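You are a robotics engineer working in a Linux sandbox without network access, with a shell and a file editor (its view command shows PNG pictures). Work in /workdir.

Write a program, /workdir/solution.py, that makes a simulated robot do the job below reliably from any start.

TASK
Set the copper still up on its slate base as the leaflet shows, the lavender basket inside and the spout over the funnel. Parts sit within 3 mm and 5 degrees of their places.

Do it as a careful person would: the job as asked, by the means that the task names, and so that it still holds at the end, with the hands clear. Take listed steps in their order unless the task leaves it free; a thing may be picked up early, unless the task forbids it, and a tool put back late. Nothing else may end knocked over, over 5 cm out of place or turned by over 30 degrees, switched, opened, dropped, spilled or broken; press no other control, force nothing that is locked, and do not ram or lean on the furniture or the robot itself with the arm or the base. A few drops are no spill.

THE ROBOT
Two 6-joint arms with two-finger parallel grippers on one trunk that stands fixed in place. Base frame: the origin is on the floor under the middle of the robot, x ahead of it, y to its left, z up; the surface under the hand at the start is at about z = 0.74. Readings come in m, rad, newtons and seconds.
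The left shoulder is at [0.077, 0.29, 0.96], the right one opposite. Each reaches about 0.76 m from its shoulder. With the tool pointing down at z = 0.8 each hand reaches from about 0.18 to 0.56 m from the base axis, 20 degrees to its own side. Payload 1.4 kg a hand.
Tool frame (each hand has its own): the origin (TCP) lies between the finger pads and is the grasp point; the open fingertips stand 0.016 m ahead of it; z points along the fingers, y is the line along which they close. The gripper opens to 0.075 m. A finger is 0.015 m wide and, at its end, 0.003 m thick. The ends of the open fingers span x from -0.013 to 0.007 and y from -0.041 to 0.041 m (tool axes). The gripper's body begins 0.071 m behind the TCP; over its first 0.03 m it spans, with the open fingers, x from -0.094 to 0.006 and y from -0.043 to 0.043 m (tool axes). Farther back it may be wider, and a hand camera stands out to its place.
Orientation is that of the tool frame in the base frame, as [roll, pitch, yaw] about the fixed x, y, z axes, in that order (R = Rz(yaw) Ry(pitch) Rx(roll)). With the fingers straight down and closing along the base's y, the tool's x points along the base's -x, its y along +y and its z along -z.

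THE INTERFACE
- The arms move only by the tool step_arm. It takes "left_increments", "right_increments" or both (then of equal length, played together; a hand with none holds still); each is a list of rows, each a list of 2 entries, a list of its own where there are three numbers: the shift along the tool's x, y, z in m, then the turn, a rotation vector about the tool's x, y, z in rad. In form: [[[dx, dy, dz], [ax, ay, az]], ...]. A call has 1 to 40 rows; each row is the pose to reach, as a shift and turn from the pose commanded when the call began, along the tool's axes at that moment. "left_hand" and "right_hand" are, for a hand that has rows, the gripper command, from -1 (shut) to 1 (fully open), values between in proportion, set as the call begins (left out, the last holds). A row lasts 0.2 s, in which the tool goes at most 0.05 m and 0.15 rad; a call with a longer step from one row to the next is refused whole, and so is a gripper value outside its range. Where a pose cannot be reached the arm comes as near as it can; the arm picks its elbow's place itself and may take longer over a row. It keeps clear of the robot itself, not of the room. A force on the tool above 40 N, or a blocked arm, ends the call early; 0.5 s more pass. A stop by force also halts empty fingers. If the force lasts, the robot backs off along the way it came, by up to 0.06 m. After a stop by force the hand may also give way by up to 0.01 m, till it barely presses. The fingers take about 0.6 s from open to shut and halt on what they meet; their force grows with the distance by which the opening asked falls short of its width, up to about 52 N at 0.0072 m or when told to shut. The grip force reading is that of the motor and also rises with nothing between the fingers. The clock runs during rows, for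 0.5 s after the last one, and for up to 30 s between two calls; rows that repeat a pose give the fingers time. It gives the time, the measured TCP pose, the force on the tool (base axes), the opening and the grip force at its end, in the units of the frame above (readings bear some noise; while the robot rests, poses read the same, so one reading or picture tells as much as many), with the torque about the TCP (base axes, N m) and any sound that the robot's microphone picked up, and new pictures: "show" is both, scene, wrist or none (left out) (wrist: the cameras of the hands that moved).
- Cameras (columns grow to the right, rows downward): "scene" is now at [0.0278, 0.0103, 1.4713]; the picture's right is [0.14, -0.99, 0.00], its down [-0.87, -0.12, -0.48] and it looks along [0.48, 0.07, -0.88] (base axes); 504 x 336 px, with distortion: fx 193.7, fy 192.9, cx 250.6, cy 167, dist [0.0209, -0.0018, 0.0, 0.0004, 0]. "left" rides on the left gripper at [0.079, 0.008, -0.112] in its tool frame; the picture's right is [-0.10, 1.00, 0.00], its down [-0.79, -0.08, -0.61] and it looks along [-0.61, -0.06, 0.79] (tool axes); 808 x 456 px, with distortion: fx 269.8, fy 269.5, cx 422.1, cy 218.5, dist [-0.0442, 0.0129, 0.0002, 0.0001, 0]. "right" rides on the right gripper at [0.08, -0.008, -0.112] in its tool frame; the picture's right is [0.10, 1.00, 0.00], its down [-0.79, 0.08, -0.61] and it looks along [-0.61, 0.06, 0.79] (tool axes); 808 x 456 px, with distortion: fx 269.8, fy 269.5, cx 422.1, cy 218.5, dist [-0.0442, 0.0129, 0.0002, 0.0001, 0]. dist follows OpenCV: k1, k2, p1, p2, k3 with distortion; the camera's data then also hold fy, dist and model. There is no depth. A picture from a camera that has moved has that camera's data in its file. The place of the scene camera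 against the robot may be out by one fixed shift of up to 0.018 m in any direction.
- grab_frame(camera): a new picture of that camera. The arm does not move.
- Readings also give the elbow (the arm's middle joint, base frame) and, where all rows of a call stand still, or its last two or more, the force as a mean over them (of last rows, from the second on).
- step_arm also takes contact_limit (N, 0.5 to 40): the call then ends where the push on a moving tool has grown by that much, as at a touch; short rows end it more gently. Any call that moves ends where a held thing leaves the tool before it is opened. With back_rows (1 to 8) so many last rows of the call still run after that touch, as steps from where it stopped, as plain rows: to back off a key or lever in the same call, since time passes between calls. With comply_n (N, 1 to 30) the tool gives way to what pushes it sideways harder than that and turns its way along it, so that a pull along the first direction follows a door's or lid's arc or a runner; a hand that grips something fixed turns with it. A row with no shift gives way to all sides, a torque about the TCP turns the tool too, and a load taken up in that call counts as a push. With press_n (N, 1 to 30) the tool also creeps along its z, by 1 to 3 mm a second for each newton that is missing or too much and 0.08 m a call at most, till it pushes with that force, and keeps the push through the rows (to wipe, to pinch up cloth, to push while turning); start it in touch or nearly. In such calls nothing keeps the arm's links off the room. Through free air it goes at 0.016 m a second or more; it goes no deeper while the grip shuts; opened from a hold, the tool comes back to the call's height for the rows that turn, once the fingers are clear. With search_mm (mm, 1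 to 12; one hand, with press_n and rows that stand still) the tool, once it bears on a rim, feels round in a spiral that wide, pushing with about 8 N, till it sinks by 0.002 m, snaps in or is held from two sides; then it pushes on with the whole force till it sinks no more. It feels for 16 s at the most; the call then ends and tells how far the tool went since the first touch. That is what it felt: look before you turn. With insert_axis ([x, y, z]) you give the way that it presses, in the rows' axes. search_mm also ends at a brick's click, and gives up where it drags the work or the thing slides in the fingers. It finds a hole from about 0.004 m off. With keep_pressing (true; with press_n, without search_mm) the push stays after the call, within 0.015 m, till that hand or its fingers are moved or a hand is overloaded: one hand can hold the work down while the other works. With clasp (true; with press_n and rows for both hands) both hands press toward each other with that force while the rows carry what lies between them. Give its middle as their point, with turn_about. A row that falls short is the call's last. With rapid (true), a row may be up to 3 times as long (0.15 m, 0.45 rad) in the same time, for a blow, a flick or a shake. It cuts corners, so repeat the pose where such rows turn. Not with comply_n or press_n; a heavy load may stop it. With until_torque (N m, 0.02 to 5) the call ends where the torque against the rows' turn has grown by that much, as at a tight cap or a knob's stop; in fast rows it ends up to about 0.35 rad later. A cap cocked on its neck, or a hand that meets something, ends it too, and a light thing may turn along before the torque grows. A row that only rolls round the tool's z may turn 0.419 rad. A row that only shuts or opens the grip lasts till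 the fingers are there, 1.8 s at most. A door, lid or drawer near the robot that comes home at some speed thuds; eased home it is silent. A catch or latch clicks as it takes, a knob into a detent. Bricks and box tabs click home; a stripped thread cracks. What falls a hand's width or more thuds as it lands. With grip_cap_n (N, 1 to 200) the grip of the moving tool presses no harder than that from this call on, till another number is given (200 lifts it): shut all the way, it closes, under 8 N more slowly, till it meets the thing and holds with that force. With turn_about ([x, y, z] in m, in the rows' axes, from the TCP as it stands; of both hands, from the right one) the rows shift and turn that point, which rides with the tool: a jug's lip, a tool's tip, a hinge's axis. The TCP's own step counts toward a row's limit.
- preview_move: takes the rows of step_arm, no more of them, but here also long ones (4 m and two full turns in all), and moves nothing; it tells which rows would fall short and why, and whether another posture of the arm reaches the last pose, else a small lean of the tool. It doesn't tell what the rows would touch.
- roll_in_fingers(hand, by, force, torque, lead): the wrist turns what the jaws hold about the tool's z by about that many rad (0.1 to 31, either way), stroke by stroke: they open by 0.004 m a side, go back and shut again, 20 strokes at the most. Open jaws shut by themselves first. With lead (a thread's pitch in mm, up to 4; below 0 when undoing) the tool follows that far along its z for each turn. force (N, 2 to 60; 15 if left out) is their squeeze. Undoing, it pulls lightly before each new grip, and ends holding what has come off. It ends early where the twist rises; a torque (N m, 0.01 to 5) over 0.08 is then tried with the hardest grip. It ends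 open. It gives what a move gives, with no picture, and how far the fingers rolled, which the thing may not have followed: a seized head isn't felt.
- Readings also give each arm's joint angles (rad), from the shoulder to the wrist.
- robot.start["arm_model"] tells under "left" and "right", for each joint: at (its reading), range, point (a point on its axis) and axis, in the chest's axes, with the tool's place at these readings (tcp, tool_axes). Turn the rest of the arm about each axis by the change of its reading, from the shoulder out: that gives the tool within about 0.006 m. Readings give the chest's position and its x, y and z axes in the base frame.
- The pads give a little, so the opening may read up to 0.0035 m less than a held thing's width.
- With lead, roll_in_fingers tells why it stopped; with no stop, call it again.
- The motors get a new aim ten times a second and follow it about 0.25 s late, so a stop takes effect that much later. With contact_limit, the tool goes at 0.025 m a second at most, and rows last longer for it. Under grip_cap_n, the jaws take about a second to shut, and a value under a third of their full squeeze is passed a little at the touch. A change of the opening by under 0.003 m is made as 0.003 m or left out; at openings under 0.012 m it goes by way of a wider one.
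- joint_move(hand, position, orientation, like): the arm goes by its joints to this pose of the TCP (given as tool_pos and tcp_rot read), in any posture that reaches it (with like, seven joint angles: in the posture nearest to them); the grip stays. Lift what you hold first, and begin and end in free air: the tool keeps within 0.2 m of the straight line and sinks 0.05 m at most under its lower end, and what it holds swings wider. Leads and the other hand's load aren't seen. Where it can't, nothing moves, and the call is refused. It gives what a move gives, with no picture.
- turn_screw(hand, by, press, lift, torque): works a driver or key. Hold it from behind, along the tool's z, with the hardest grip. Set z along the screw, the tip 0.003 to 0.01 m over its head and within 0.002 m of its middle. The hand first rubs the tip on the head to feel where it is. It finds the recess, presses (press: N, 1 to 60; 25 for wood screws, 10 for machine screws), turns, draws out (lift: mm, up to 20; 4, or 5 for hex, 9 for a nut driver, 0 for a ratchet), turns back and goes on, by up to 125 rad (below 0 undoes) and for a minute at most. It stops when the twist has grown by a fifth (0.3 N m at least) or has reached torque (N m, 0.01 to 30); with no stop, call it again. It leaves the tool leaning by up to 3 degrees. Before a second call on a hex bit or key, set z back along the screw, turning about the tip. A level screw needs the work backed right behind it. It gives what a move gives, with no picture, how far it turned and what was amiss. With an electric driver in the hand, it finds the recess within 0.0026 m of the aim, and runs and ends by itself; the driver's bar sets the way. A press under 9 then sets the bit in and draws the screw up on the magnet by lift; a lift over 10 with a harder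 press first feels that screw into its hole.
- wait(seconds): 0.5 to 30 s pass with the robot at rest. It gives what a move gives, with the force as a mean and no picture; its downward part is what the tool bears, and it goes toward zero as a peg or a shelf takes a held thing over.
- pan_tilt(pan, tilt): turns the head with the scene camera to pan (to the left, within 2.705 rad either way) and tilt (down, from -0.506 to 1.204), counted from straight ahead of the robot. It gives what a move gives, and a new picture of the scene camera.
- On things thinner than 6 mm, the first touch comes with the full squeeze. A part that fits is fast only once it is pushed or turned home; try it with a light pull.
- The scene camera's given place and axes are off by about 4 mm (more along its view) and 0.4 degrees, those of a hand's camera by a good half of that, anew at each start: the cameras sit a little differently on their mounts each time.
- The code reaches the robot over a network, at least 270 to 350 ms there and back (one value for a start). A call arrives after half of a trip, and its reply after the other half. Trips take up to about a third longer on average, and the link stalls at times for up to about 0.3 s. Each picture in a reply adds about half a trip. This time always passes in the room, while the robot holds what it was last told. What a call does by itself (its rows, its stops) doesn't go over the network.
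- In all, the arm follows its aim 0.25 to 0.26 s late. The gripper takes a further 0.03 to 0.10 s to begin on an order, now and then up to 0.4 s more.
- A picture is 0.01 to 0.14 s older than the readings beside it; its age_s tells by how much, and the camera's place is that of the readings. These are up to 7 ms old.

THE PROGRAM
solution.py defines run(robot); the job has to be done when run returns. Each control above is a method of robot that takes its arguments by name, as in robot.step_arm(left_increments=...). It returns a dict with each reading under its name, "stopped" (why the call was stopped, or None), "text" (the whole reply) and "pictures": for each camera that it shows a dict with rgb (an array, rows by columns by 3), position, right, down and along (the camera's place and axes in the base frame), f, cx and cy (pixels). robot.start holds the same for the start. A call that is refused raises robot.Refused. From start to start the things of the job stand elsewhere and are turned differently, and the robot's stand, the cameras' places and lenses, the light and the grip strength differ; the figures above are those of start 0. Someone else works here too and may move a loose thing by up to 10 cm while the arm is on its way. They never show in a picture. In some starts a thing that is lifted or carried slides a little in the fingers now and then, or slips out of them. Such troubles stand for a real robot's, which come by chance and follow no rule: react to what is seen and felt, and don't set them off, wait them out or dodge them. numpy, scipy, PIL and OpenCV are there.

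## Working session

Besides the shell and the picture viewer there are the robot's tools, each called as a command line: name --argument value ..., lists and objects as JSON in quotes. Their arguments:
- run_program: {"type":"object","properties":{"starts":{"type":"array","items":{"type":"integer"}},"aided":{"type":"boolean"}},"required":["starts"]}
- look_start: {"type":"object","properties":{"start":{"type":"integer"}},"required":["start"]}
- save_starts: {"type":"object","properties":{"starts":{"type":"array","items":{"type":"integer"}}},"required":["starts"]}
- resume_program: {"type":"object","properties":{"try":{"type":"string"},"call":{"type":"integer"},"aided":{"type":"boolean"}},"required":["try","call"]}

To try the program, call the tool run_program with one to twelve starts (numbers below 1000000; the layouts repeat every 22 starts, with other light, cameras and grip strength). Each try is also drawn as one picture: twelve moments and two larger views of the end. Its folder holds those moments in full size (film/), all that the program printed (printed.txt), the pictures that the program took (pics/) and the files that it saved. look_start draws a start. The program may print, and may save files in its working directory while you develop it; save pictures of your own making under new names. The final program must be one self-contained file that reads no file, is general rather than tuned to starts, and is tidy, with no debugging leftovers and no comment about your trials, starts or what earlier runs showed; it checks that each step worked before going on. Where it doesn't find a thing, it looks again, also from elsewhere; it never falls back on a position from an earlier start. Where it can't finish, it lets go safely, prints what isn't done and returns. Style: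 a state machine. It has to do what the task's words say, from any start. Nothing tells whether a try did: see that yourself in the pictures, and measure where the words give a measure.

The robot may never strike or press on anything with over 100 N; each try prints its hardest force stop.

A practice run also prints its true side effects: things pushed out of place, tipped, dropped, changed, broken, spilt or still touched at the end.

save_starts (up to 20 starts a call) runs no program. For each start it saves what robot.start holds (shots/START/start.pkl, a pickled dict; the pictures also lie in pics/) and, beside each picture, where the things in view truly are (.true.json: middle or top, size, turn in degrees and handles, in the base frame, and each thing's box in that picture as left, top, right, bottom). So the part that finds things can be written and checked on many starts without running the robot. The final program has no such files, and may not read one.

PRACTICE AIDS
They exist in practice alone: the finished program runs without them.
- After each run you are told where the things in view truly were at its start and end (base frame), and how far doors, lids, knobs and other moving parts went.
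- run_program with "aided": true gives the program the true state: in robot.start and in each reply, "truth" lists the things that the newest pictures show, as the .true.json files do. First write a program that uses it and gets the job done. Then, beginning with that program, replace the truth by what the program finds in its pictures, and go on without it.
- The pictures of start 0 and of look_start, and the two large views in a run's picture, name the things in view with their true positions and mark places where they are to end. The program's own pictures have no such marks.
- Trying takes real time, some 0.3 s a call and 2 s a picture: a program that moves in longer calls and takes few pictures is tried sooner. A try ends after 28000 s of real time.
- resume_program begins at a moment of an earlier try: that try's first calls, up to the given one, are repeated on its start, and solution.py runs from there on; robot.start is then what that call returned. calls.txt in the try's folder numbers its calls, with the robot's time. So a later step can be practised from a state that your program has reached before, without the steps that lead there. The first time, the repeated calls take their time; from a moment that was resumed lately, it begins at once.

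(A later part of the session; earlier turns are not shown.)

```bash
cd /workdir && cat src/00_head.py src/80_job.py
```

```text
"""Sets up the copper still on its slate base, in the order of the leaflet.

The hand cameras fit known outlines of the parts; the same fit calibrates the soft arms.
A state machine then takes each part through look, plan, pick, carry, seat and check.
"""
import collections
import contextlib
import functools
import itertools

import cv2
import numpy as np
from scipy import linalg, ndimage, sparse
from scipy.spatial import cKDTree
from scipy.spatial.distance import cdist
from scipy.spatial.transform import Rotation

MM = 0.001
DEG = np.pi / 180
TABLE_Z = 0.74
DECK_FRONT, DECK_TOP = 0.1566, 0.855
HANDS = ("left", "right")
X, Y, Z = np.eye(3)


# ---------------------------------------------------------------- poses

def turn(vector):
    return cv2.Rodrigues(np.asarray(vector, float))[0]


def turn_vector(R):
    return Rotation.from_matrix(R).as_rotvec()


def rot(axis, angle):
    """Turns about the x, y or z axis (0, 1, 2), one for each angle."""
    i, j = (axis + 1) % 3, (axis + 2) % 3
    R = np.zeros(np.shape(angle) + (3, 3))
    R[..., axis, axis] = 1
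    R[..., i, i] = R[..., j, j] = np.cos(angle)
    R[..., j, i] = np.sin(angle)
    R[..., i, j] = -R[..., j, i]
    return R


rot_x, rot_y, rot_z = (functools.partial(rot, axis) for axis in range(3))


def pose(R=np.eye(3), p=(0, 0, 0)):
    M = np.zeros(np.broadcast_shapes(R.shape[:-2], np.shape(p)[:-1]) + (4, 4))
    M[..., :3, :3], M[..., :3, 3], M[..., 3, 3] = R, p, 1
    return M


def shift(x=0.0, y=0.0, z=0.0):
    return pose(p=(x, y, z))


def inverse(M):
    back = np.swapaxes(M[..., :3, :3], -1, -2)
    return pose(back, -(back @ M[..., :3, 3:])[..., 0])


def apply(M, points):
    """Points carried by one pose, or one set of points (k, 3) carried by each of many poses."""
    if M.ndim > 2:
        return points @ np.swapaxes(M[..., :3, :3], -1, -2) + M[..., None, :3, 3]
    return np.asarray(points) @ M[:3, :3].T + M[:3, 3]


def offset(A, B):
    """The shift and the turn vector, in the room's axes, that take the pose A to the pose B."""
    return np.r_[B[:3, 3] - A[:3, 3], turn_vector(B[:3, :3] @ A[:3, :3].T)]


def nudged(M, by):
    return pose(turn(by[3:]) @ M[:3, :3], M[:3, 3] + by[:3])


def unit(v):
    return v / (np.linalg.norm(v, axis=-1, keepdims=True) + 1e-12)


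def angle_between(a, b):
    return np.arccos(np.clip(unit(a) @ unit(b), -1, 1))


def wrap(a):
    return (a + np.pi) % (2 * np.pi) - np.pi


def heading(v):
    return np.arctan2(v[1], v[0])


def pointing_down(yaw=0.0, pitch=0.0, roll=0.0):
    """Tool axes with the fingers down, then leant by pitch towards the bearing yaw."""
    return rot_z(yaw) @ rot_y(np.pi - pitch) @ rot_z(roll)


# ---------------------------------------------------------------- the job

SURVEY = {  # x, y, z of the tool, then yaw, pitch and roll in degrees
    "left": ((0.25, 0.45, 1.0, 10, 0, 5), (0.32, 0.28, 0.94, 20, -15, 0), (0.26, 0.04, 0.96, 35, -10, 30),
             (0.33, 0.08, 0.97, -30, 0, 0), (0.5, 0.07, 0.98, -25, 50, 100), (0.47, 0.22, 0.95, 50, 15, 65),
             (0.48, 0.31, 0.95, -85, -5, 30), (0.47, 0.45, 0.96, 20, 12, 0)),
    "right": ((0.28, -0.32, 1.0, 0, 0, 0), (0.29, -0.24, 0.95, 80, 20, 80), (0.32, -0.18, 0.93, -40, -25, -25),
              (0.26, -0.08, 0.97, 45, -5, 40), (0.46, -0.08, 0.94, 15, 10, 15), (0.46, -0.12, 0.95, 45, 55, -95),
              (0.44, -0.28, 0.95, 85, -15, -25), (0.51, -0.31, 0.94, -10, 10, -30))}
ANY_WAY, ASIDE = ("seat", "table", "air"), ("table",)
POINTING = ("pot", "pipe")


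class Job:
    """The state machine. Each state is a method that gives the next one."""

    MOST_SETBACKS, MOST_LOOKS = 10, 14
    NEAR_ENOUGH, TRUE_ENOUGH = 2.2 * MM, 3.2 * DEG

    def __init__(self, robot):
        self.world = World()
        self.things = self.world.things
        self.room = Room(self.world)
        self.planner = Planner(self.world, self.room)
        self.arms = {hand: Arm(robot, self.room, hand) for hand in HANDS}
        self.agenda = None
        self.setbacks = collections.Counter()
        self.missing, self.carries = {}, 0
        self.move = self.aim = self.last_view = None

    def run(self):
        state = self.survey
        while state is not None:
            state = self.enter(state)

    def enter(self, state):
        try:
            return state()
        except Trouble as trouble:
            print(f"{self.name}: {trouble}")
            self.setbacks[self.name] += 1
            if state in (self.approach, self.grasp, self.lift, self.carry, self.lower, self.set_down) and not self.missing:
                self.planner.mishaps[self.arm.hand].append(self.aim)
                self.world.jolt(self.things, 1 * MM)
            return self.recover if self.setbacks[self.name] <= self.MOST_SETBACKS else self.give_up

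    @property
    def name(self):
        return self.agenda[0][0] if self.agenda else "the still"

    @property
    def part(self):
        return self.things[self.name]

    @property
    def arm(self):
        return self.arms[self.move.hand]

    @property
    def giver(self):
        """The hand that holds the part still for the other one, or None."""
        return self.world.steady and self.world.steady.hand

    # ------------------------------------------------------------ seeing

    def observe(self, arm, earlier=(), retake=True):
        """Fits an arm's new picture, and notes the things that are not where they were thought to be."""
        world = self.world
        view = self.last_view = world.admit(arm.view(), earlier)
        world.age()
        before, doubtful = world.snapshot(), {self.name} & set(world.known())
        for _ in range(2):
            world.restore(before)
            sure = [name for name in world.known() if name not in doubtful]
            world.fit([view], sure, fingers=arm.held() is None, search=True)
            wrong = {name for name in sure if self.things[name].holder is None and misfits(world, view, name)}
            doubtful |= wrong
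            if not wrong:
                break
        if retake and doubtful - {self.name} and not self.missing:
            world.restore(before)
            arm.stay(picture=True)
            return self.observe(arm, earlier, False)
        for name in sorted(doubtful, key=lambda name: (name != self.name, name)):
            if name != self.name and self.missing:
                break  # what is missing may stand in front of it
            if not refit(world, [view], name) and (name == self.name or gone(world, view, name)):
                self.missing[name] = world.in_room(self.things[name])[:3, 3]
        for each in world.views:
            each.calibration.play = each.play.copy()
        for each in self.arms.values():
            each.refresh()
        return view

    def look_at(self, places, weights, earlier=(), across=np.zeros(3)):
        """Takes a picture of some weighted places, from elsewhere than the earlier views."""
        options = []
        for arm in self.arms.values():
            if arm.hand != self.giver:
                with self.room.arms_parked([other(arm.hand)] if self.giver is None else []):
                    worth, tool = self.planner.lookout(arm.hand, places, weights, arm.gap, arm.load(), earlier, across)
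                options.append((worth * (0.3 if arm.held() is not None else 1.0 if arm.parked() else 1.4), arm, tool))
        _, arm, tool = max(options, key=lambda option: option[0])
        if self.giver is None:
            self.arms[other(arm.hand)].park()
        arm.travel(tool, picture=True)
        return self.observe(arm, earlier)

    def examine(self, names, earlier=()):
        """Takes another picture of some known parts; of one that points somewhere, not from its side."""
        places = np.vstack([apply(self.world.in_room(self.things[name]), landmarks(name)) for name in names])
        across = self.world.in_room(self.things[names[0]])[:3, 1] * (names[0] in POINTING)
        return self.look_at(places, np.ones(len(places)), earlier, across)

    def measure(self, name):
        """Fits a part that should be in its seat afresh, to pictures from two sides."""
        views = [self.examine([name], [self.last_view])]
        views.append(self.examine([name], views))
        self.suppose_seated(name, self.things[name].pose, 2 * MM)
        self.missing.pop(name, None)
        if not refit(self.world, views, name):
            self.missing[name] = self.things[name].centre()

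    def suppose_seated(self, name, M, spread):
        """Takes a part to stand upright at the height of its seat, between the pose M and its place."""
        tip, place = (2.5 if name == "funnel" else 0.5) * DEG, self.place(name)[:3, 3]
        seated = pose(rot_z(heading(M[:3, 0])), (*(M[:2, 3] + place[:2]) / 2, place[2]))
        self.world.put(name, seated, [spread, spread, 0.5 * MM, tip, tip, 1.5 * DEG])

    def find(self, name, volume, views, rolls, heights=(TABLE_Z,), guesses=()):
        poses = itertools.chain(guesses, racked(self.world, name), candidates(volume, name, rolls, heights))
        if locate(self.world, views, name, poses):
            self.missing.pop(name, None)
        return name not in self.missing

    def find_all(self, names, volume, views):
        for name in names:
            rolls = likely_rolls(name) if name in SMALL else [0.0]
            self.missing[name] = None
            if not self.find(name, volume, views, rolls):
                self.missing[name] = apply(next(candidates(volume, name, rolls)), MESHES[name].centre)
            elif name not in ("block", "pipe"):
                volume.barred |= volume.footprint(MESHES[name], self.things[name].pose)

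    def map_table(self, views):
        """Finds the table's edges, the large parts, then the small ones between them, and what else stands there."""
        fit_afresh(self.world, views)
        views = [view for view in views if not misfits(self.world, view, "base")]
        volume = Volume(views)
        self.room.near_edge, self.room.right_edge = volume.table_edges()
        volume.keep_to_table(self.room.near_edge, self.room.right_edge)
        volume.barred |= volume.footprint(MESHES["base"], self.things["base"].pose)
        self.find_all(LARGE, volume, views)
        between = Volume(views, self.world.obstacles())
        between.on_table = volume.on_table
        between.barred = ndimage.binary_dilation(volume.large_things(self.world), iterations=2)
        self.find_all(SMALL, between, views)
        fit_afresh(self.world, views)
        self.room.set_clutter(volume.clutter(volume.large_things(self.world)))
        for arm in self.arms.values():
            arm.refresh()

    def seek(self, name):
        """Looks for a thing round its last place, then wherever the table has not yet been seen well."""
        thing, views, last, volume = self.things[name], [], self.missing[name], Volume()
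        guesses = [] if thing.pose is None else [thing.pose]
        thing.pose = thing.holder = None
        volume.keep_to_table(self.room.near_edge, self.room.right_edge)
        volume.barred = self.room.heights > Volume.LOW_CLUTTER
        places = np.vstack([self.room.open_places(), last])
        doubt = np.exp(-np.linalg.norm((places - last)[:, :2], axis=1) / 0.06) + 0.01
        at_seat = name in SEATS and np.linalg.norm((self.place(name)[:3, 3] - last)[:2]) < 0.1
        doubt[-1] += 8 * at_seat
        guesses += askew(name, self.place(name)) if at_seat else []
        for _ in range(self.MOST_LOOKS):
            with self.room.wary_of(self.missing, [(thing.mesh, M) for M in guesses]):
                view = self.look_at(places, doubt, views)
            views.append(view)
            volume.add(view, self.world.obstacles(view))
            doubt *= 1 - 0.75 * np.sqrt(sharpness(view.camera, places)) * in_sight(view.eye, places, self.world.obstacles(view))
            heights = TABLE_Z, TABLE_Z + 18 * MM
            if len(views) % 2 == 0 and self.find(name, volume, views, likely_rolls(name), heights, guesses * (len(views) < 5)):
                self.room.set_clutter(self.room.heights * (volume.barred | ~volume.footprint(thing.mesh, thing.pose, 25 * MM)))
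                return
        raise Trouble(f"the {name} is nowhere to be seen")

    def seek_missing(self):
        while self.missing:
            self.seek(next(iter(self.missing)))

    # ------------------------------------------------------------ places

    def place(self, name):
        return self.things["base"].pose @ SEATS[name].pose

    def mouth(self, name):
        """The point in a part's upper opening to aim at: its middle, shifted a little to where it should be."""
        middle = apply(self.things[name].pose, MESHES[name].corners[:, 2].max() * Z)[:2]
        way = self.place(name)[:2, 3] - middle
        return middle + unit(way) * min(np.linalg.norm(way), 0.7 * MM)

    def seat_for(self, goal):
        """The part's place, shifted to suit what carries it, and with the goal's turn if that is free."""
        ideal, support = self.place(self.name), SEATS[self.name].support
        R = ideal[:3, :3] @ rot_z(nearest_like_spin(self.name, heading(goal[:3, 0]) - heading(ideal[:3, 0])))
        if support == "base":
            return pose(R, ideal[:3, 3])
        spot = self.mouth(support)
        if self.name == "pipe":
            far = self.mouth("pot")
            R = rot_z(heading(far - spot))
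            spot = (spot + far) / 2 - 0.07 * R[:2, 0]
        return pose(R, (*spot, ideal[2, 3]))

    def sits_right(self, name, grace=0.0):
        thing = self.things[name]
        if thing.pose is None or thing.holder is not None or name in self.missing:
            return False
        off = inverse(self.place(name)) @ thing.pose
        yaw = heading(off[:3, 0])
        angle = max(angle_between(off[:3, 2], Z), abs(wrap(yaw - nearest_like_spin(name, yaw))))
        middle = thing.mesh.centre * (name == "pipe", 0, 1)
        miss = (apply(off, middle) - middle) * ((0.6, 0.6, 1) if SEATS[name].support == "base" else 1)  # a ring holds these
        return np.linalg.norm(miss) < self.NEAR_ENOUGH * (1 + grace) and angle < self.TRUE_ENOUGH * (1 + grace)

    def done(self):
        return [name for name in SEATS if self.agenda is not None and (name, ANY_WAY) not in self.agenda]

    def disturbed(self):
        """The parts that were seated and no longer seem to be."""
        return [name for name in self.done() if not self.sits_right(name, 0.25 + 0.12 * self.setbacks[name])]

    def headroom(self, M, least):
        """The rise, from a least one on, at which the part at a pose is free of all around it."""
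        for rise in least + np.arange(0, 60, 5) * MM:
            points = apply(shift(z=rise) @ M, self.part.mesh.spheres[:, :3])
            if self.room.distances(points, 0, [self.name]).min() > 11 * MM:
                return rise
        return least

    def farthest_back(self, arm, tool, gap):
        """The pose straight back from a grasp that gives the best overview, if the arm can get there."""
        distances = STANDOFF + np.arange(-1, 7) * 12 * MM
        stops = tool @ pose(p=-np.outer(distances, Z))
        margin, clearance = arm.calibration.solve(stops)[1], self.room.clearances(arm.hand, stops, gap, [self.name])[:, 1:].min(1)
        free = np.where(distances > STANDOFF, (margin > 0.06) & (clearance > 8 * MM), margin > 0)
        return stops[max(np.cumprod(free).sum() - 1, 0)]

    # ------------------------------------------------------------ states

    def survey(self):
        """Pictures the table from both hands, calibrates the arms and finds everything."""
        views = []
        for arm in self.arms.values():
            arm.swing(PARK[arm.hand])
        for aside in (0.0, 0.03):
            for arm in self.arms.values():
                for x, y, z, *angles in SURVEY[arm.hand]:
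                    with contextlib.suppress(Trouble):
                        arm.swing(pose(pointing_down(*np.radians(angles)), (x - aside, y + aside, z)), picture=True)
                        views.append(self.world.admit(arm.view(), views))
                arm.swing(PARK[arm.hand])
            if locate_base(self.world, views):
                self.map_table(views)
                return self.take_stock
        raise Trouble("the slate base is nowhere to be seen")

    def take_stock(self):
        """Finds what the survey missed, and notes the parts that have to be brought out before the still is built."""
        self.seek_missing()
        self.agenda = [(name, ANY_WAY) for name in SEATS]
        for name in SEATS:
            self.things[name].pose = levelled(name, self.things[name].pose)
            step = self.planner.time_to_fetch(name)
            if step is not None:
                self.agenda.insert(self.agenda.index((step, ANY_WAY)), (name, ASIDE))
        return self.plan

    def plan(self):
        """Chooses the next move."""
        self.seek_missing()
        if self.giver is None and self.disturbed():
            return self.go_back
        if not self.agenda:
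            return self.inspect
        ways = self.agenda[0][1] if self.giver is None else ANY_WAY[:2]
        if ways == ANY_WAY and self.sits_right(self.name):
            self.agenda.pop(0)
            return self.plan
        self.part.pose = levelled(self.name, self.part.pose)
        self.move = self.planner.choose(self.name, self.place(self.name), ways, self.giver)
        if self.move is not None:
            return self.approach
        if ways == ASIDE and not self.sits_right(self.name, 3):
            self.agenda.pop(0)
            return self.plan
        self.examine([self.name])
        raise Trouble("no grasp is within reach")

    def approach(self):
        """Comes up to the part in two stages, with a picture at each."""
        arm, grasp, planned = self.arm, self.move.grasp, self.part.pose
        self.aim = planned @ grasp["tool"]
        if self.giver is None:
            self.arms[other(arm.hand)].park()
        arm.travel(self.farthest_back(arm, self.aim, grasp["gap"]), grasp["gap"], picture=True)
        for near in (False, True):
            if near:
                arm.line(self.part.pose @ grasp["tool"] @ back(STANDOFF), 18 * MM, rest=2, picture=True)
            self.observe(arm)
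            corners = self.part.mesh.corners
            moved = np.linalg.norm(apply(self.part.pose, corners) - apply(planned, corners), axis=1).max()
            if self.missing or moved > 7 * MM:
                raise Trouble("things are not as they were")
        return self.grasp

    def grasp(self):
        arm, grasp = self.arm, self.move.grasp
        goal = self.part.pose @ grasp["tool"]
        arm.line(goal, start=goal @ back(STANDOFF - 6 * MM))
        if np.linalg.norm(arm.miss(goal, FINGERTIP)) < 7 * MM:
            arm.home_in(goal, 1.0 * MM, FINGERTIP, 2)
        if np.linalg.norm(arm.miss(goal, FINGERTIP)) > 3.5 * MM:
            depth = (FINGERTIP - apply(inverse(arm.tool) @ self.part.pose, grasp["point"]))[2]
            if depth < 0.5 * MM or np.linalg.norm(arm.miss(goal, FINGERTIP)) > 7 * MM:
                raise Trouble("the fingers met something")
            arm.relax()
        arm.grip(0.0)
        if not self.gripping(grasp["width"]):
            raise Trouble(f"the fingers shut to {arm.gap / MM:.0f} mm")
        M = inverse(arm.tool) @ self.part.pose
        M[1, 3] -= apply(M, grasp["point"])[1]
        self.world.put(self.name, M, np.r_[np.array([1, 0.6, 1]) * MM, np.array([1.5, 2.5, 1.5]) * DEG], arm.hand, grasp["point"])
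        arm.refresh()
        self.carries = 0
        return self.lift

    def gripping(self, width):
        return max(width - 4.5 * MM, 1.5 * MM) < self.arm.gap < width + 3.5 * MM

    def lift(self):
        """Frees the part: from the other hand, or straight up from where it stood."""
        arm = self.arm
        if self.giver is not None:
            giver, self.world.steady = self.arms[self.giver], None
            giver.grip(giver.gap + 18 * MM)
            giver.line(giver.tool @ back(STANDOFF))
            giver.park()
        else:
            arm.line(shift(z=self.headroom(self.world.in_room(self.part), 28 * MM)) @ arm.tool)
        return self.carry

    def carry(self):
        """Brings the part over its goal and looks at both."""
        arm = self.arm
        self.carries += 1
        for _ in range(3):
            if not self.gripping(self.move.grasp["width"]):
                raise Trouble("the part has left the fingers")
            grasp = self.move.grasp.copy()
            grasp["tool"] = inverse(self.part.pose)
            move = self.planner.outlet(arm.hand, self.name, grasp, self.move.goal, self.move.onto)
            if move is None:
                raise Trouble("the part can't be set down as it is held")
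            self.move, self.aim = move, move.goal @ grasp["tool"]
            rise = {"seat": self.headroom(move.goal, SEATS[self.name].depth + 12 * MM), "table": 22 * MM, "air": 0}[move.onto]
            arm.travel(shift(z=rise) @ self.aim, picture=True)
            self.observe(arm)
            if self.missing:
                raise Trouble("things are not as they were")
            slid = self.part.pose @ grasp["tool"]
            if np.linalg.norm(turn_vector(slid[:3, :3])) < 6 * DEG:
                break
        if self.move.onto == "seat" and self.name in POINTING and not shows_spin(self.world, self.last_view, self.name):
            return self.sight
        return self.offer if self.move.onto == "air" else self.lower

    def sight(self):
        """Has the other hand look at the held part too, since one picture leaves its turn in doubt."""
        self.world.steady = self.last_view
        with contextlib.suppress(Trouble):
            self.examine([self.name], [self.last_view])
        self.world.steady = None
        self.arms[other(self.move.hand)].park()
        if self.missing:
            raise Trouble("things are not as they were")
        return self.lower

    def offer(self):
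        """Holds the part still for the other hand."""
        self.world.steady = self.last_view
        self.world.put(self.name, self.world.in_room(self.part), np.repeat([1.5 * MM, 1 * DEG], 3), about=self.move.grasp["point"])
        self.arm.refresh()
        return self.plan

    def landing(self):
        """The tool's pose with the part at its goal, and the places in the tool frame at which the part comes to rest."""
        goal = self.seat_for(self.move.goal) if self.move.onto == "seat" else self.move.goal
        feet = np.array([(0, 0, 0), (0.14, 0, -0.025)])[:1 + (self.name == "pipe")]
        return goal @ inverse(self.part.pose), apply(self.part.pose, feet)

    def lower(self):
        """Lets the part straight down in stages, each of which makes up for the last one's miss."""
        arm, (tool, feet) = self.arm, self.landing()
        depth, tolerance = (SEATS[self.name].depth, 0.9 * MM) if self.move.onto == "seat" else (0, 2 * MM)
        arm.line(shift(z=depth + 7 * MM) @ tool, start=shift(z=max(arm.miss(tool, feet)[0, 2], 0)) @ tool)
        for height in np.linspace(depth + 4 * MM, 3 * MM, int(depth / (7 * MM)) + 2):
            stage = shift(z=height) @ tool
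            arm.line(stage, 6 * MM)
            if height < depth and arm.miss(stage, feet)[:, 2].min() > 4 * MM:
                raise Trouble("it is caught on the rim of its seat")
            arm.home_in(stage, tolerance, feet, 4 if height > depth else 1)
        return self.centre if self.move.onto == "seat" else self.set_down

    def centre(self):
        """Looks at the part just over its seat, and brings it to the middle."""
        self.arm.stay(picture=True)
        self.observe(self.arm)
        if self.missing:
            raise Trouble("things are not as they were")
        tool, feet = self.landing()
        self.arm.home_in(shift(z=2.5 * MM) @ tool, 0.6 * MM, feet, 3)
        return self.set_down

    def set_down(self):
        arm, (tool, feet) = self.arm, self.landing()
        for push in (0.5 * MM, 4 * MM):
            arm.line(shift(z=-push) @ tool, 6 * MM, free=False)
            height = arm.miss(tool, feet)[:, 2].mean()
            if height < 1.8 * MM:
                break
        if self.move.onto == "seat" and height > min(0.6 * SEATS[self.name].depth, 7 * MM):
            raise Trouble(f"it stays {height / MM:.0f} mm above its seat")
        return self.release

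    def release(self):
        arm, gap, M = self.arm, self.move.grasp["gap"], self.world.in_room(self.part)
        arm.grip(gap)
        arm.relax()
        if self.move.onto == "seat":
            self.suppose_seated(self.name, M, 1.1 * MM)
            self.world.jolt([name for name in self.done() if SEATS[name].cover == self.name], 0.6 * MM)
        else:
            self.part.pose, self.part.holder = M, None
            settle(self.world, self.name, 4 * MM, 25 * DEG)
        arm.refresh()
        arm.line(self.farthest_back(arm, arm.tool, gap), 14 * MM, rest=2, picture=True)
        self.observe(arm)
        return self.check

    def check(self):
        """Goes on if the part sits in its place, or lies where it was to wait."""
        if self.move.onto == "seat":
            grace = 0.12 * self.setbacks[self.name]
            if self.name == "pot" and not self.missing:
                self.examine(["pot"])
            if not self.sits_right(self.name, grace) and set(self.missing) <= {self.name}:
                self.measure(self.name)
            if not self.sits_right(self.name, grace):
                raise Trouble("it does not sit in its place")
        if self.move.onto == "seat" or self.agenda[0][1] == ASIDE:
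            self.agenda.pop(0)
        else:
            self.setbacks[self.name] += 1
        return self.plan

    def go_back(self):
        """Looks again at a disturbed part, and if it is off, has all that covers it taken off and put on again."""
        chain = self.disturbed()[:1]
        self.measure(chain[0])
        if chain[0] not in self.disturbed() or self.missing:
            return self.plan
        while SEATS[chain[-1]].cover in self.done():
            chain.append(SEATS[chain[-1]].cover)
        self.agenda[:0] = [(name, ASIDE) for name in chain[:0:-1] if self.sits_right(name, 4)] + [(name, ANY_WAY) for name in chain]
        self.setbacks[chain[0]] += 1
        raise Trouble(f"the {chain[0]} has left its place")

    def recover(self):
        """Gets the hands free and the picture of things right again after a setback."""
        if self.agenda is None:
            return self.give_up if self.room.heights is None else self.take_stock
        arm = self.arm if self.move is not None else None
        if arm is not None and arm.held() is not None:
            if self.gripping(self.move.grasp["width"]):
                arm.relax()
                arm.line(shift(z=self.headroom(self.world.in_room(self.part), 0)) @ arm.tool)
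                self.missing.pop(self.name, None)
                self.seek_missing()
                if self.carries >= 2:
                    self.move = self.move._replace(goal=None, onto="table")
                return self.carry
            self.missing[self.name] = apply(self.world.in_room(self.part), self.part.mesh.centre)
            self.part.pose = self.part.holder = None
            arm.refresh()
        if arm is not None and arm.hand != self.giver:
            arm.relax()
            arm.grip(self.move.grasp["gap"])
            if self.room.clearances(arm.hand, arm.tool[None], arm.gap).min() < 12 * MM:
                arm.line(arm.tool @ back(STANDOFF), rest=2, picture=True)
                self.observe(arm)
        return self.plan

    def inspect(self):
        """Looks the finished still over, and takes the hands away."""
        self.world.jolt(SEATS, 0.5 * MM)
        for names in (["boiler", "dome", "thermometer"], ["pot", "funnel", "flask"]):
            self.examine(names, [self.last_view])
            if self.missing or self.disturbed():
                return self.plan
        for arm in self.arms.values():
            arm.park()
        print("The still is set up.")
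        return None

    def give_up(self):
        """Sets down what is in the hand, takes the hands away and tells what is left."""
        for arm in self.arms.values():
            with contextlib.suppress(Trouble):
                if arm.held() is not None:
                    self.missing.clear()
                    self.move = self.move._replace(goal=None, onto="table")
                    for state in (self.carry, self.lower, self.set_down):
                        state()
            with contextlib.suppress(Trouble):
                if arm.held() is not None or arm.hand == self.giver:
                    arm.grip(FULL_GAP)
                    arm.line(arm.tool @ back(STANDOFF))
                arm.park()
        print("Not done: " + ", ".join(name for name in SEATS if name not in self.done() or name in self.disturbed()))


def landmarks(name):
    """The points of a part that a picture should show; of the pot, its spout."""
    centres = MESHES[name].spheres[:, :3]
    return centres[centres[:, 0] > 50 * MM] if name == "pot" else centres[::4]


def nearest_like_spin(name, yaw):
    """Of the turns about its axis that leave a part the same, the nearest to a yaw."""
    period = np.pi / 2 if "stand" in name else 2 * np.pi
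    return yaw if name in ROUND else period * np.round(yaw / period)


def run(robot):
    Job(robot).run()
```

```bash
cd /workdir && ./lg 026_start92 145 194 | cut -c1-260
```

```text
 #145 r rows 1 [ 2 2 7 -15 -3 -3] F [2 1 0] gap 42.9
 #146 r rows 1 [ 2 2 6 -15 -3 -3] F [1 1 0] gap 42.9
 OBS #146 flask 0.98/65 d0.1|block 0.00/37 d0.0 [] 0.5s
SET_DOWN flask #146 t=361 
 #147 r rows 2 [ 1 9 -2 -13 -3 -3] F [-2 -1 0] gap 42.9 miss [-0. 0. 2.3] 0.2deg
RELEASE flask #147 t=363 
 #148 r rows 1 [ 1 9 -1 -12 -1 3] F [-3 -3 1] gap 62.1
 #149 r rows 1 [-1 -1 0 -3 -2 -1] F [-5 -3 -1] gap 62.1
 #150 r rows 10 [-3 -4 -6 14 -2 -8] F [2 1 0] gap 62.1 miss [-0.5 0.6 -0.8] 0.3deg
 OBS #150 flask 0.92/61 d1.7 [] 0.5s
CHECK flask #150 t=368 
 SITS [1.1 1.8 0.7] tilt 0.3 yaw 15.0
PLAN funnel #150 t=368 
APPROACH funnel #150 t=368 right seat cost 10.3 lean 30/70
 #151 r rows 10 [ 3 -4 -1 -1 3 -1] F [ 1 2 -1] gap 50.0 miss [travel] 1.3
 OBS #151 funne 0.69/48 d0.1 [] 0.6s
 #152 r rows 7 [-2 3 -9 7 -1 -4] F [-1 -1 0] gap 50.0 miss [-0.8 -0.8 -2.1] 0.1deg
 OBS #152 funne 0.64/70 d0.1 [] 0.7s
GRASP funnel #152 t=375 
 #153 r rows 5 [-3 6 -9 9 0 0] F [-1 0 1] gap 50.0 miss [0.1 1.3 0.3] 0.4deg
 #154 r rows 2 [-2 2 -1 2 3 0] F [0 0 1] gap 50.0 miss [ 0.1 0.7 -0.1] 0.2deg
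 #155 r rows 1 [-2 1 -2 7 0 -1] F [0 0 0] gap 40.0
LIFT funnel #155 t=381 
 #156 r rows 5 [-2 -3 -7 2 1 1] F [-1 0 -1] gap 40.0 miss [-0.2 -0.8 1. ] 0.1deg
CARRY funnel #156 t=383 
 #157 r rows 19 [ 1 4 -5 -7 -1 -1] F [-1 -2 0] gap 40.0 miss [travel] 0.6
 OBS #157 funne 0.77/70 d7.8 [] 0.4s
LOWER funnel #157 t=388 
 #158 r rows 2 [ 4 2 -5 -7 6 -2] F [-1 -1 0] gap 40.0 miss [-0.2 -0.7 -1.5] 0.3deg
 #159 r rows 2 [ 3 6 -5 -7 3 -2] F [-1 -1 0] gap 40.0 miss [-0. -0. 1.1] 0.1deg
 #160 r rows 2 [ 2 5 -5 -10 3 -2] F [-1 -1 1] gap 40.0 miss [-0.5 -0.1 -0.4] 0.2deg
 #161 r rows 2 [ 1 6 0 -6 2 -1] F [-2 -1 1] gap 40.0 miss [1.5 1.4 3.1] 0.5deg
 #162 r rows 2 [ 1 5 4 2 3 -3] F [-4 -2 3] gap 40.0 miss [1.2 1.6 2.6] 0.6deg
 #163 r rows 3 [ 2 12 5 11 6 -3] F [-2 0 2] gap 40.0 miss [3. 1.9 7.7] 1.3deg
!! funnel: it is caught on the rim of its seat
RECOVER funnel #163 t=396 
 #164 r rows 1 [ 1 2 1 1 -1 -1] F [0 0 0] gap 40.0
 #165 r rows 4 [-1 -7 -4 1 -1 -3] F [ 2 1 -2] gap 40.0 miss [-0.8 0.4 -0.7] 0.1deg
CARRY funnel #165 t=399 
 #166 r rows 3 [-1 -8 -6 10 -1 -4] F [ 2 1 -1] gap 40.0 miss [travel] 0.9
 OBS #166 funne 0.74/69 d1.5 [] 0.5s
LOWER funnel #166 t=400 
 #167 r rows 3 [ 3 3 -3 2 8 3] F [ 0 -1 2] gap 40.0 miss [ 0.2 -0.2 0.5] 0.3deg
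 #168 r rows 2 [ 1 5 -5 1 3 4] F [1 0 0] gap 40.0 miss [-0.2 -0.5 -0.2] 0.2deg
 #169 r rows 2 [ 2 6 -7 -2 3 1] F [-1 0 1] gap 40.0 miss [-0.6 -0.6 -0.4] 0.2deg
 #170 r rows 2 [ 2 6 -7 -5 3 -2] F [ 0 -2 1] gap 40.0 miss [-0.4 -0.2 -0.4] 0.2deg
 #171 r rows 2 [ 1 8 -3 -1 0 -2] F [-2 -1 1] gap 40.0 miss [1.6 1.1 3.3] 0.5deg
 #172 r rows 2 [-1 5 -2 18 -5 0] F [-1 0 1] gap 40.0 miss [2.1 1.7 3.2] 1.0deg
 #173 r rows 3 [-1 14 1 23 -1 1] F [ 4 1 -2] gap 40.0 miss [2.7 2.7 8.4] 1.3deg
!! funnel: it is caught on the rim of its seat
RECOVER funnel #173 t=410 
 #174 r rows 1 [ 4 2 -1 1 3 2] F [-2 0 -2] gap 40.0
 #175 r rows 4 [ 0 -9 -6 7 0 -2] F [ 1 0 -1] gap 40.0 miss [-0.8 -0.3 -1.6] 0.1deg
CARRY funnel #175 t=413 
!! funnel: the part can't be set down as it is held
RECOVER funnel #175 t=413 
 #176 r rows 1 [-1 0 -2 -4 -2 0] F [ 2 1 -1] gap 40.0
 #177 r rows 2 [ 0 -8 -2 -5 2 0] F [ 2 0 -2] gap 40.0 miss [-1. -0.5 -2.3] 0.4deg
CARRY funnel #177 t=415 
!! funnel: the part can't be set down as it is held
RECOVER funnel #177 t=415 
 #178 r rows 1 [ 0 -1 -3 -3 0 0] F [ 1 1 -1] gap 40.0
 #179 r rows 2 [ 0 -10 -3 0 -1 0] F [ 2 1 -1] gap 40.0 miss [-0.8 -0.3 -2.8] 0.3deg
CARRY funnel #179 t=418 
!! funnel: the part can't be set down as it is held
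RECOVER funnel #179 t=418 
 #180 r rows 1 [ 0 -2 -1 -3 0 0] F [-4 -2 1] gap 40.0
 #181 r rows 2 [ 0 -8 -6 1 0 0] F [ 3 2 -1] gap 40.0 miss [-1.2 -0.7 -2.6] 0.3deg
CARRY funnel #181 t=420 
!! funnel: the part can't be set down as it is held
RECOVER funnel #181 t=420 
 #182 r rows 1 [ 0 0 -2 -3 2 1] F [ 2 1 -1] gap 40.0
 #183 r rows 2 [ 0 -10 -4 3 0 0] F [ 1 1 -1] gap 40.0 miss [-0.6 -0.3 -2.5] 0.2deg
CARRY funnel #183 t=423 
!! funnel: the part can't be set down as it is held
RECOVER funnel #183 t=423 
 #184 r rows 1 [ 0 -1 1 -4 0 1] F [1 1 0] gap 40.0
 #185 r rows 2 [ 0 -1 -1 -3 -2 0] F [ 0 0 -1] gap 40.0 miss [ 0.1 -0.4 -0.2] 0.1deg
CARRY funnel #185 t=425 
!! funnel: the part can't be set down as it is held
RECOVER funnel #185 t=425 
 #186 r rows 1 [ 0 -1 -2 3 2 0] F [-1 0 1] gap 40.0
 #187 r rows 2 [ 0 -10 -1 -8 -2 0] F [ 2 2 -1] gap 40.0 miss [-1. -1.2 -3.5] 0.6deg
CARRY funnel #187 t=428 
!! funnel: the part can't be set down as it is held
RECOVER funnel #187 t=428 
 #188 r rows 1 [ 0 -2 -1 -2 0 1] F [-2 -2 1] gap 40.0
 #189 r rows 2 [ -1 -15 -3 4 -2 -1] F [ 2 2 -3] gap 40.0 miss [-0.7 -0.2 -4.5] 0.3deg
CARRY funnel #189 t=430 
!! funnel: the part can't be set down as it is held
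RECOVER funnel #189 t=430 
 #190 r rows 1 [ 1 0 -1 -5 1 1] F [-1 -1 1] gap 40.0
 #191 r rows 2 [ 0 -13 -3 -3 2 0] F [ 2 2 -1] gap 40.0 miss [-1.4 -0.8 -4.7] 0.6deg
CARRY funnel #191 t=432 
!! funnel: the part can't be set down as it is held
GIVE_UP funnel #191 t=432 
 #192 r rows 1 [ -1 -13 -4 -2 -1 0] F [ 1 1 -1] gap 75.1
 #193 r rows 5 [-1 -6 -1 0 -2 -2] F [2 2 0] gap 75.1 miss [0.5 0.1 1.9] 0.4deg
 #194 r rows 23 [ -4 9 -11 3 -4 -6] F [-1 0 -1] gap 75.1 miss [travel] 1.5
!! Not done: funnel, tall stand, pot, pipe, thermometer
TRUE burn(-0,-3,0|0,0) wide(1,-1,0|1,0) boil(1,-2,-0|0,0) bask(1,-2,-0|0,0) dome(1,-1,0|0,0) flas(1,2,0|0,0) funn(43,146,-64|0,57) tall(-154,-293,-18|-8,0) pot(147,-244,-100|-37,0) pipe(195,
END
```

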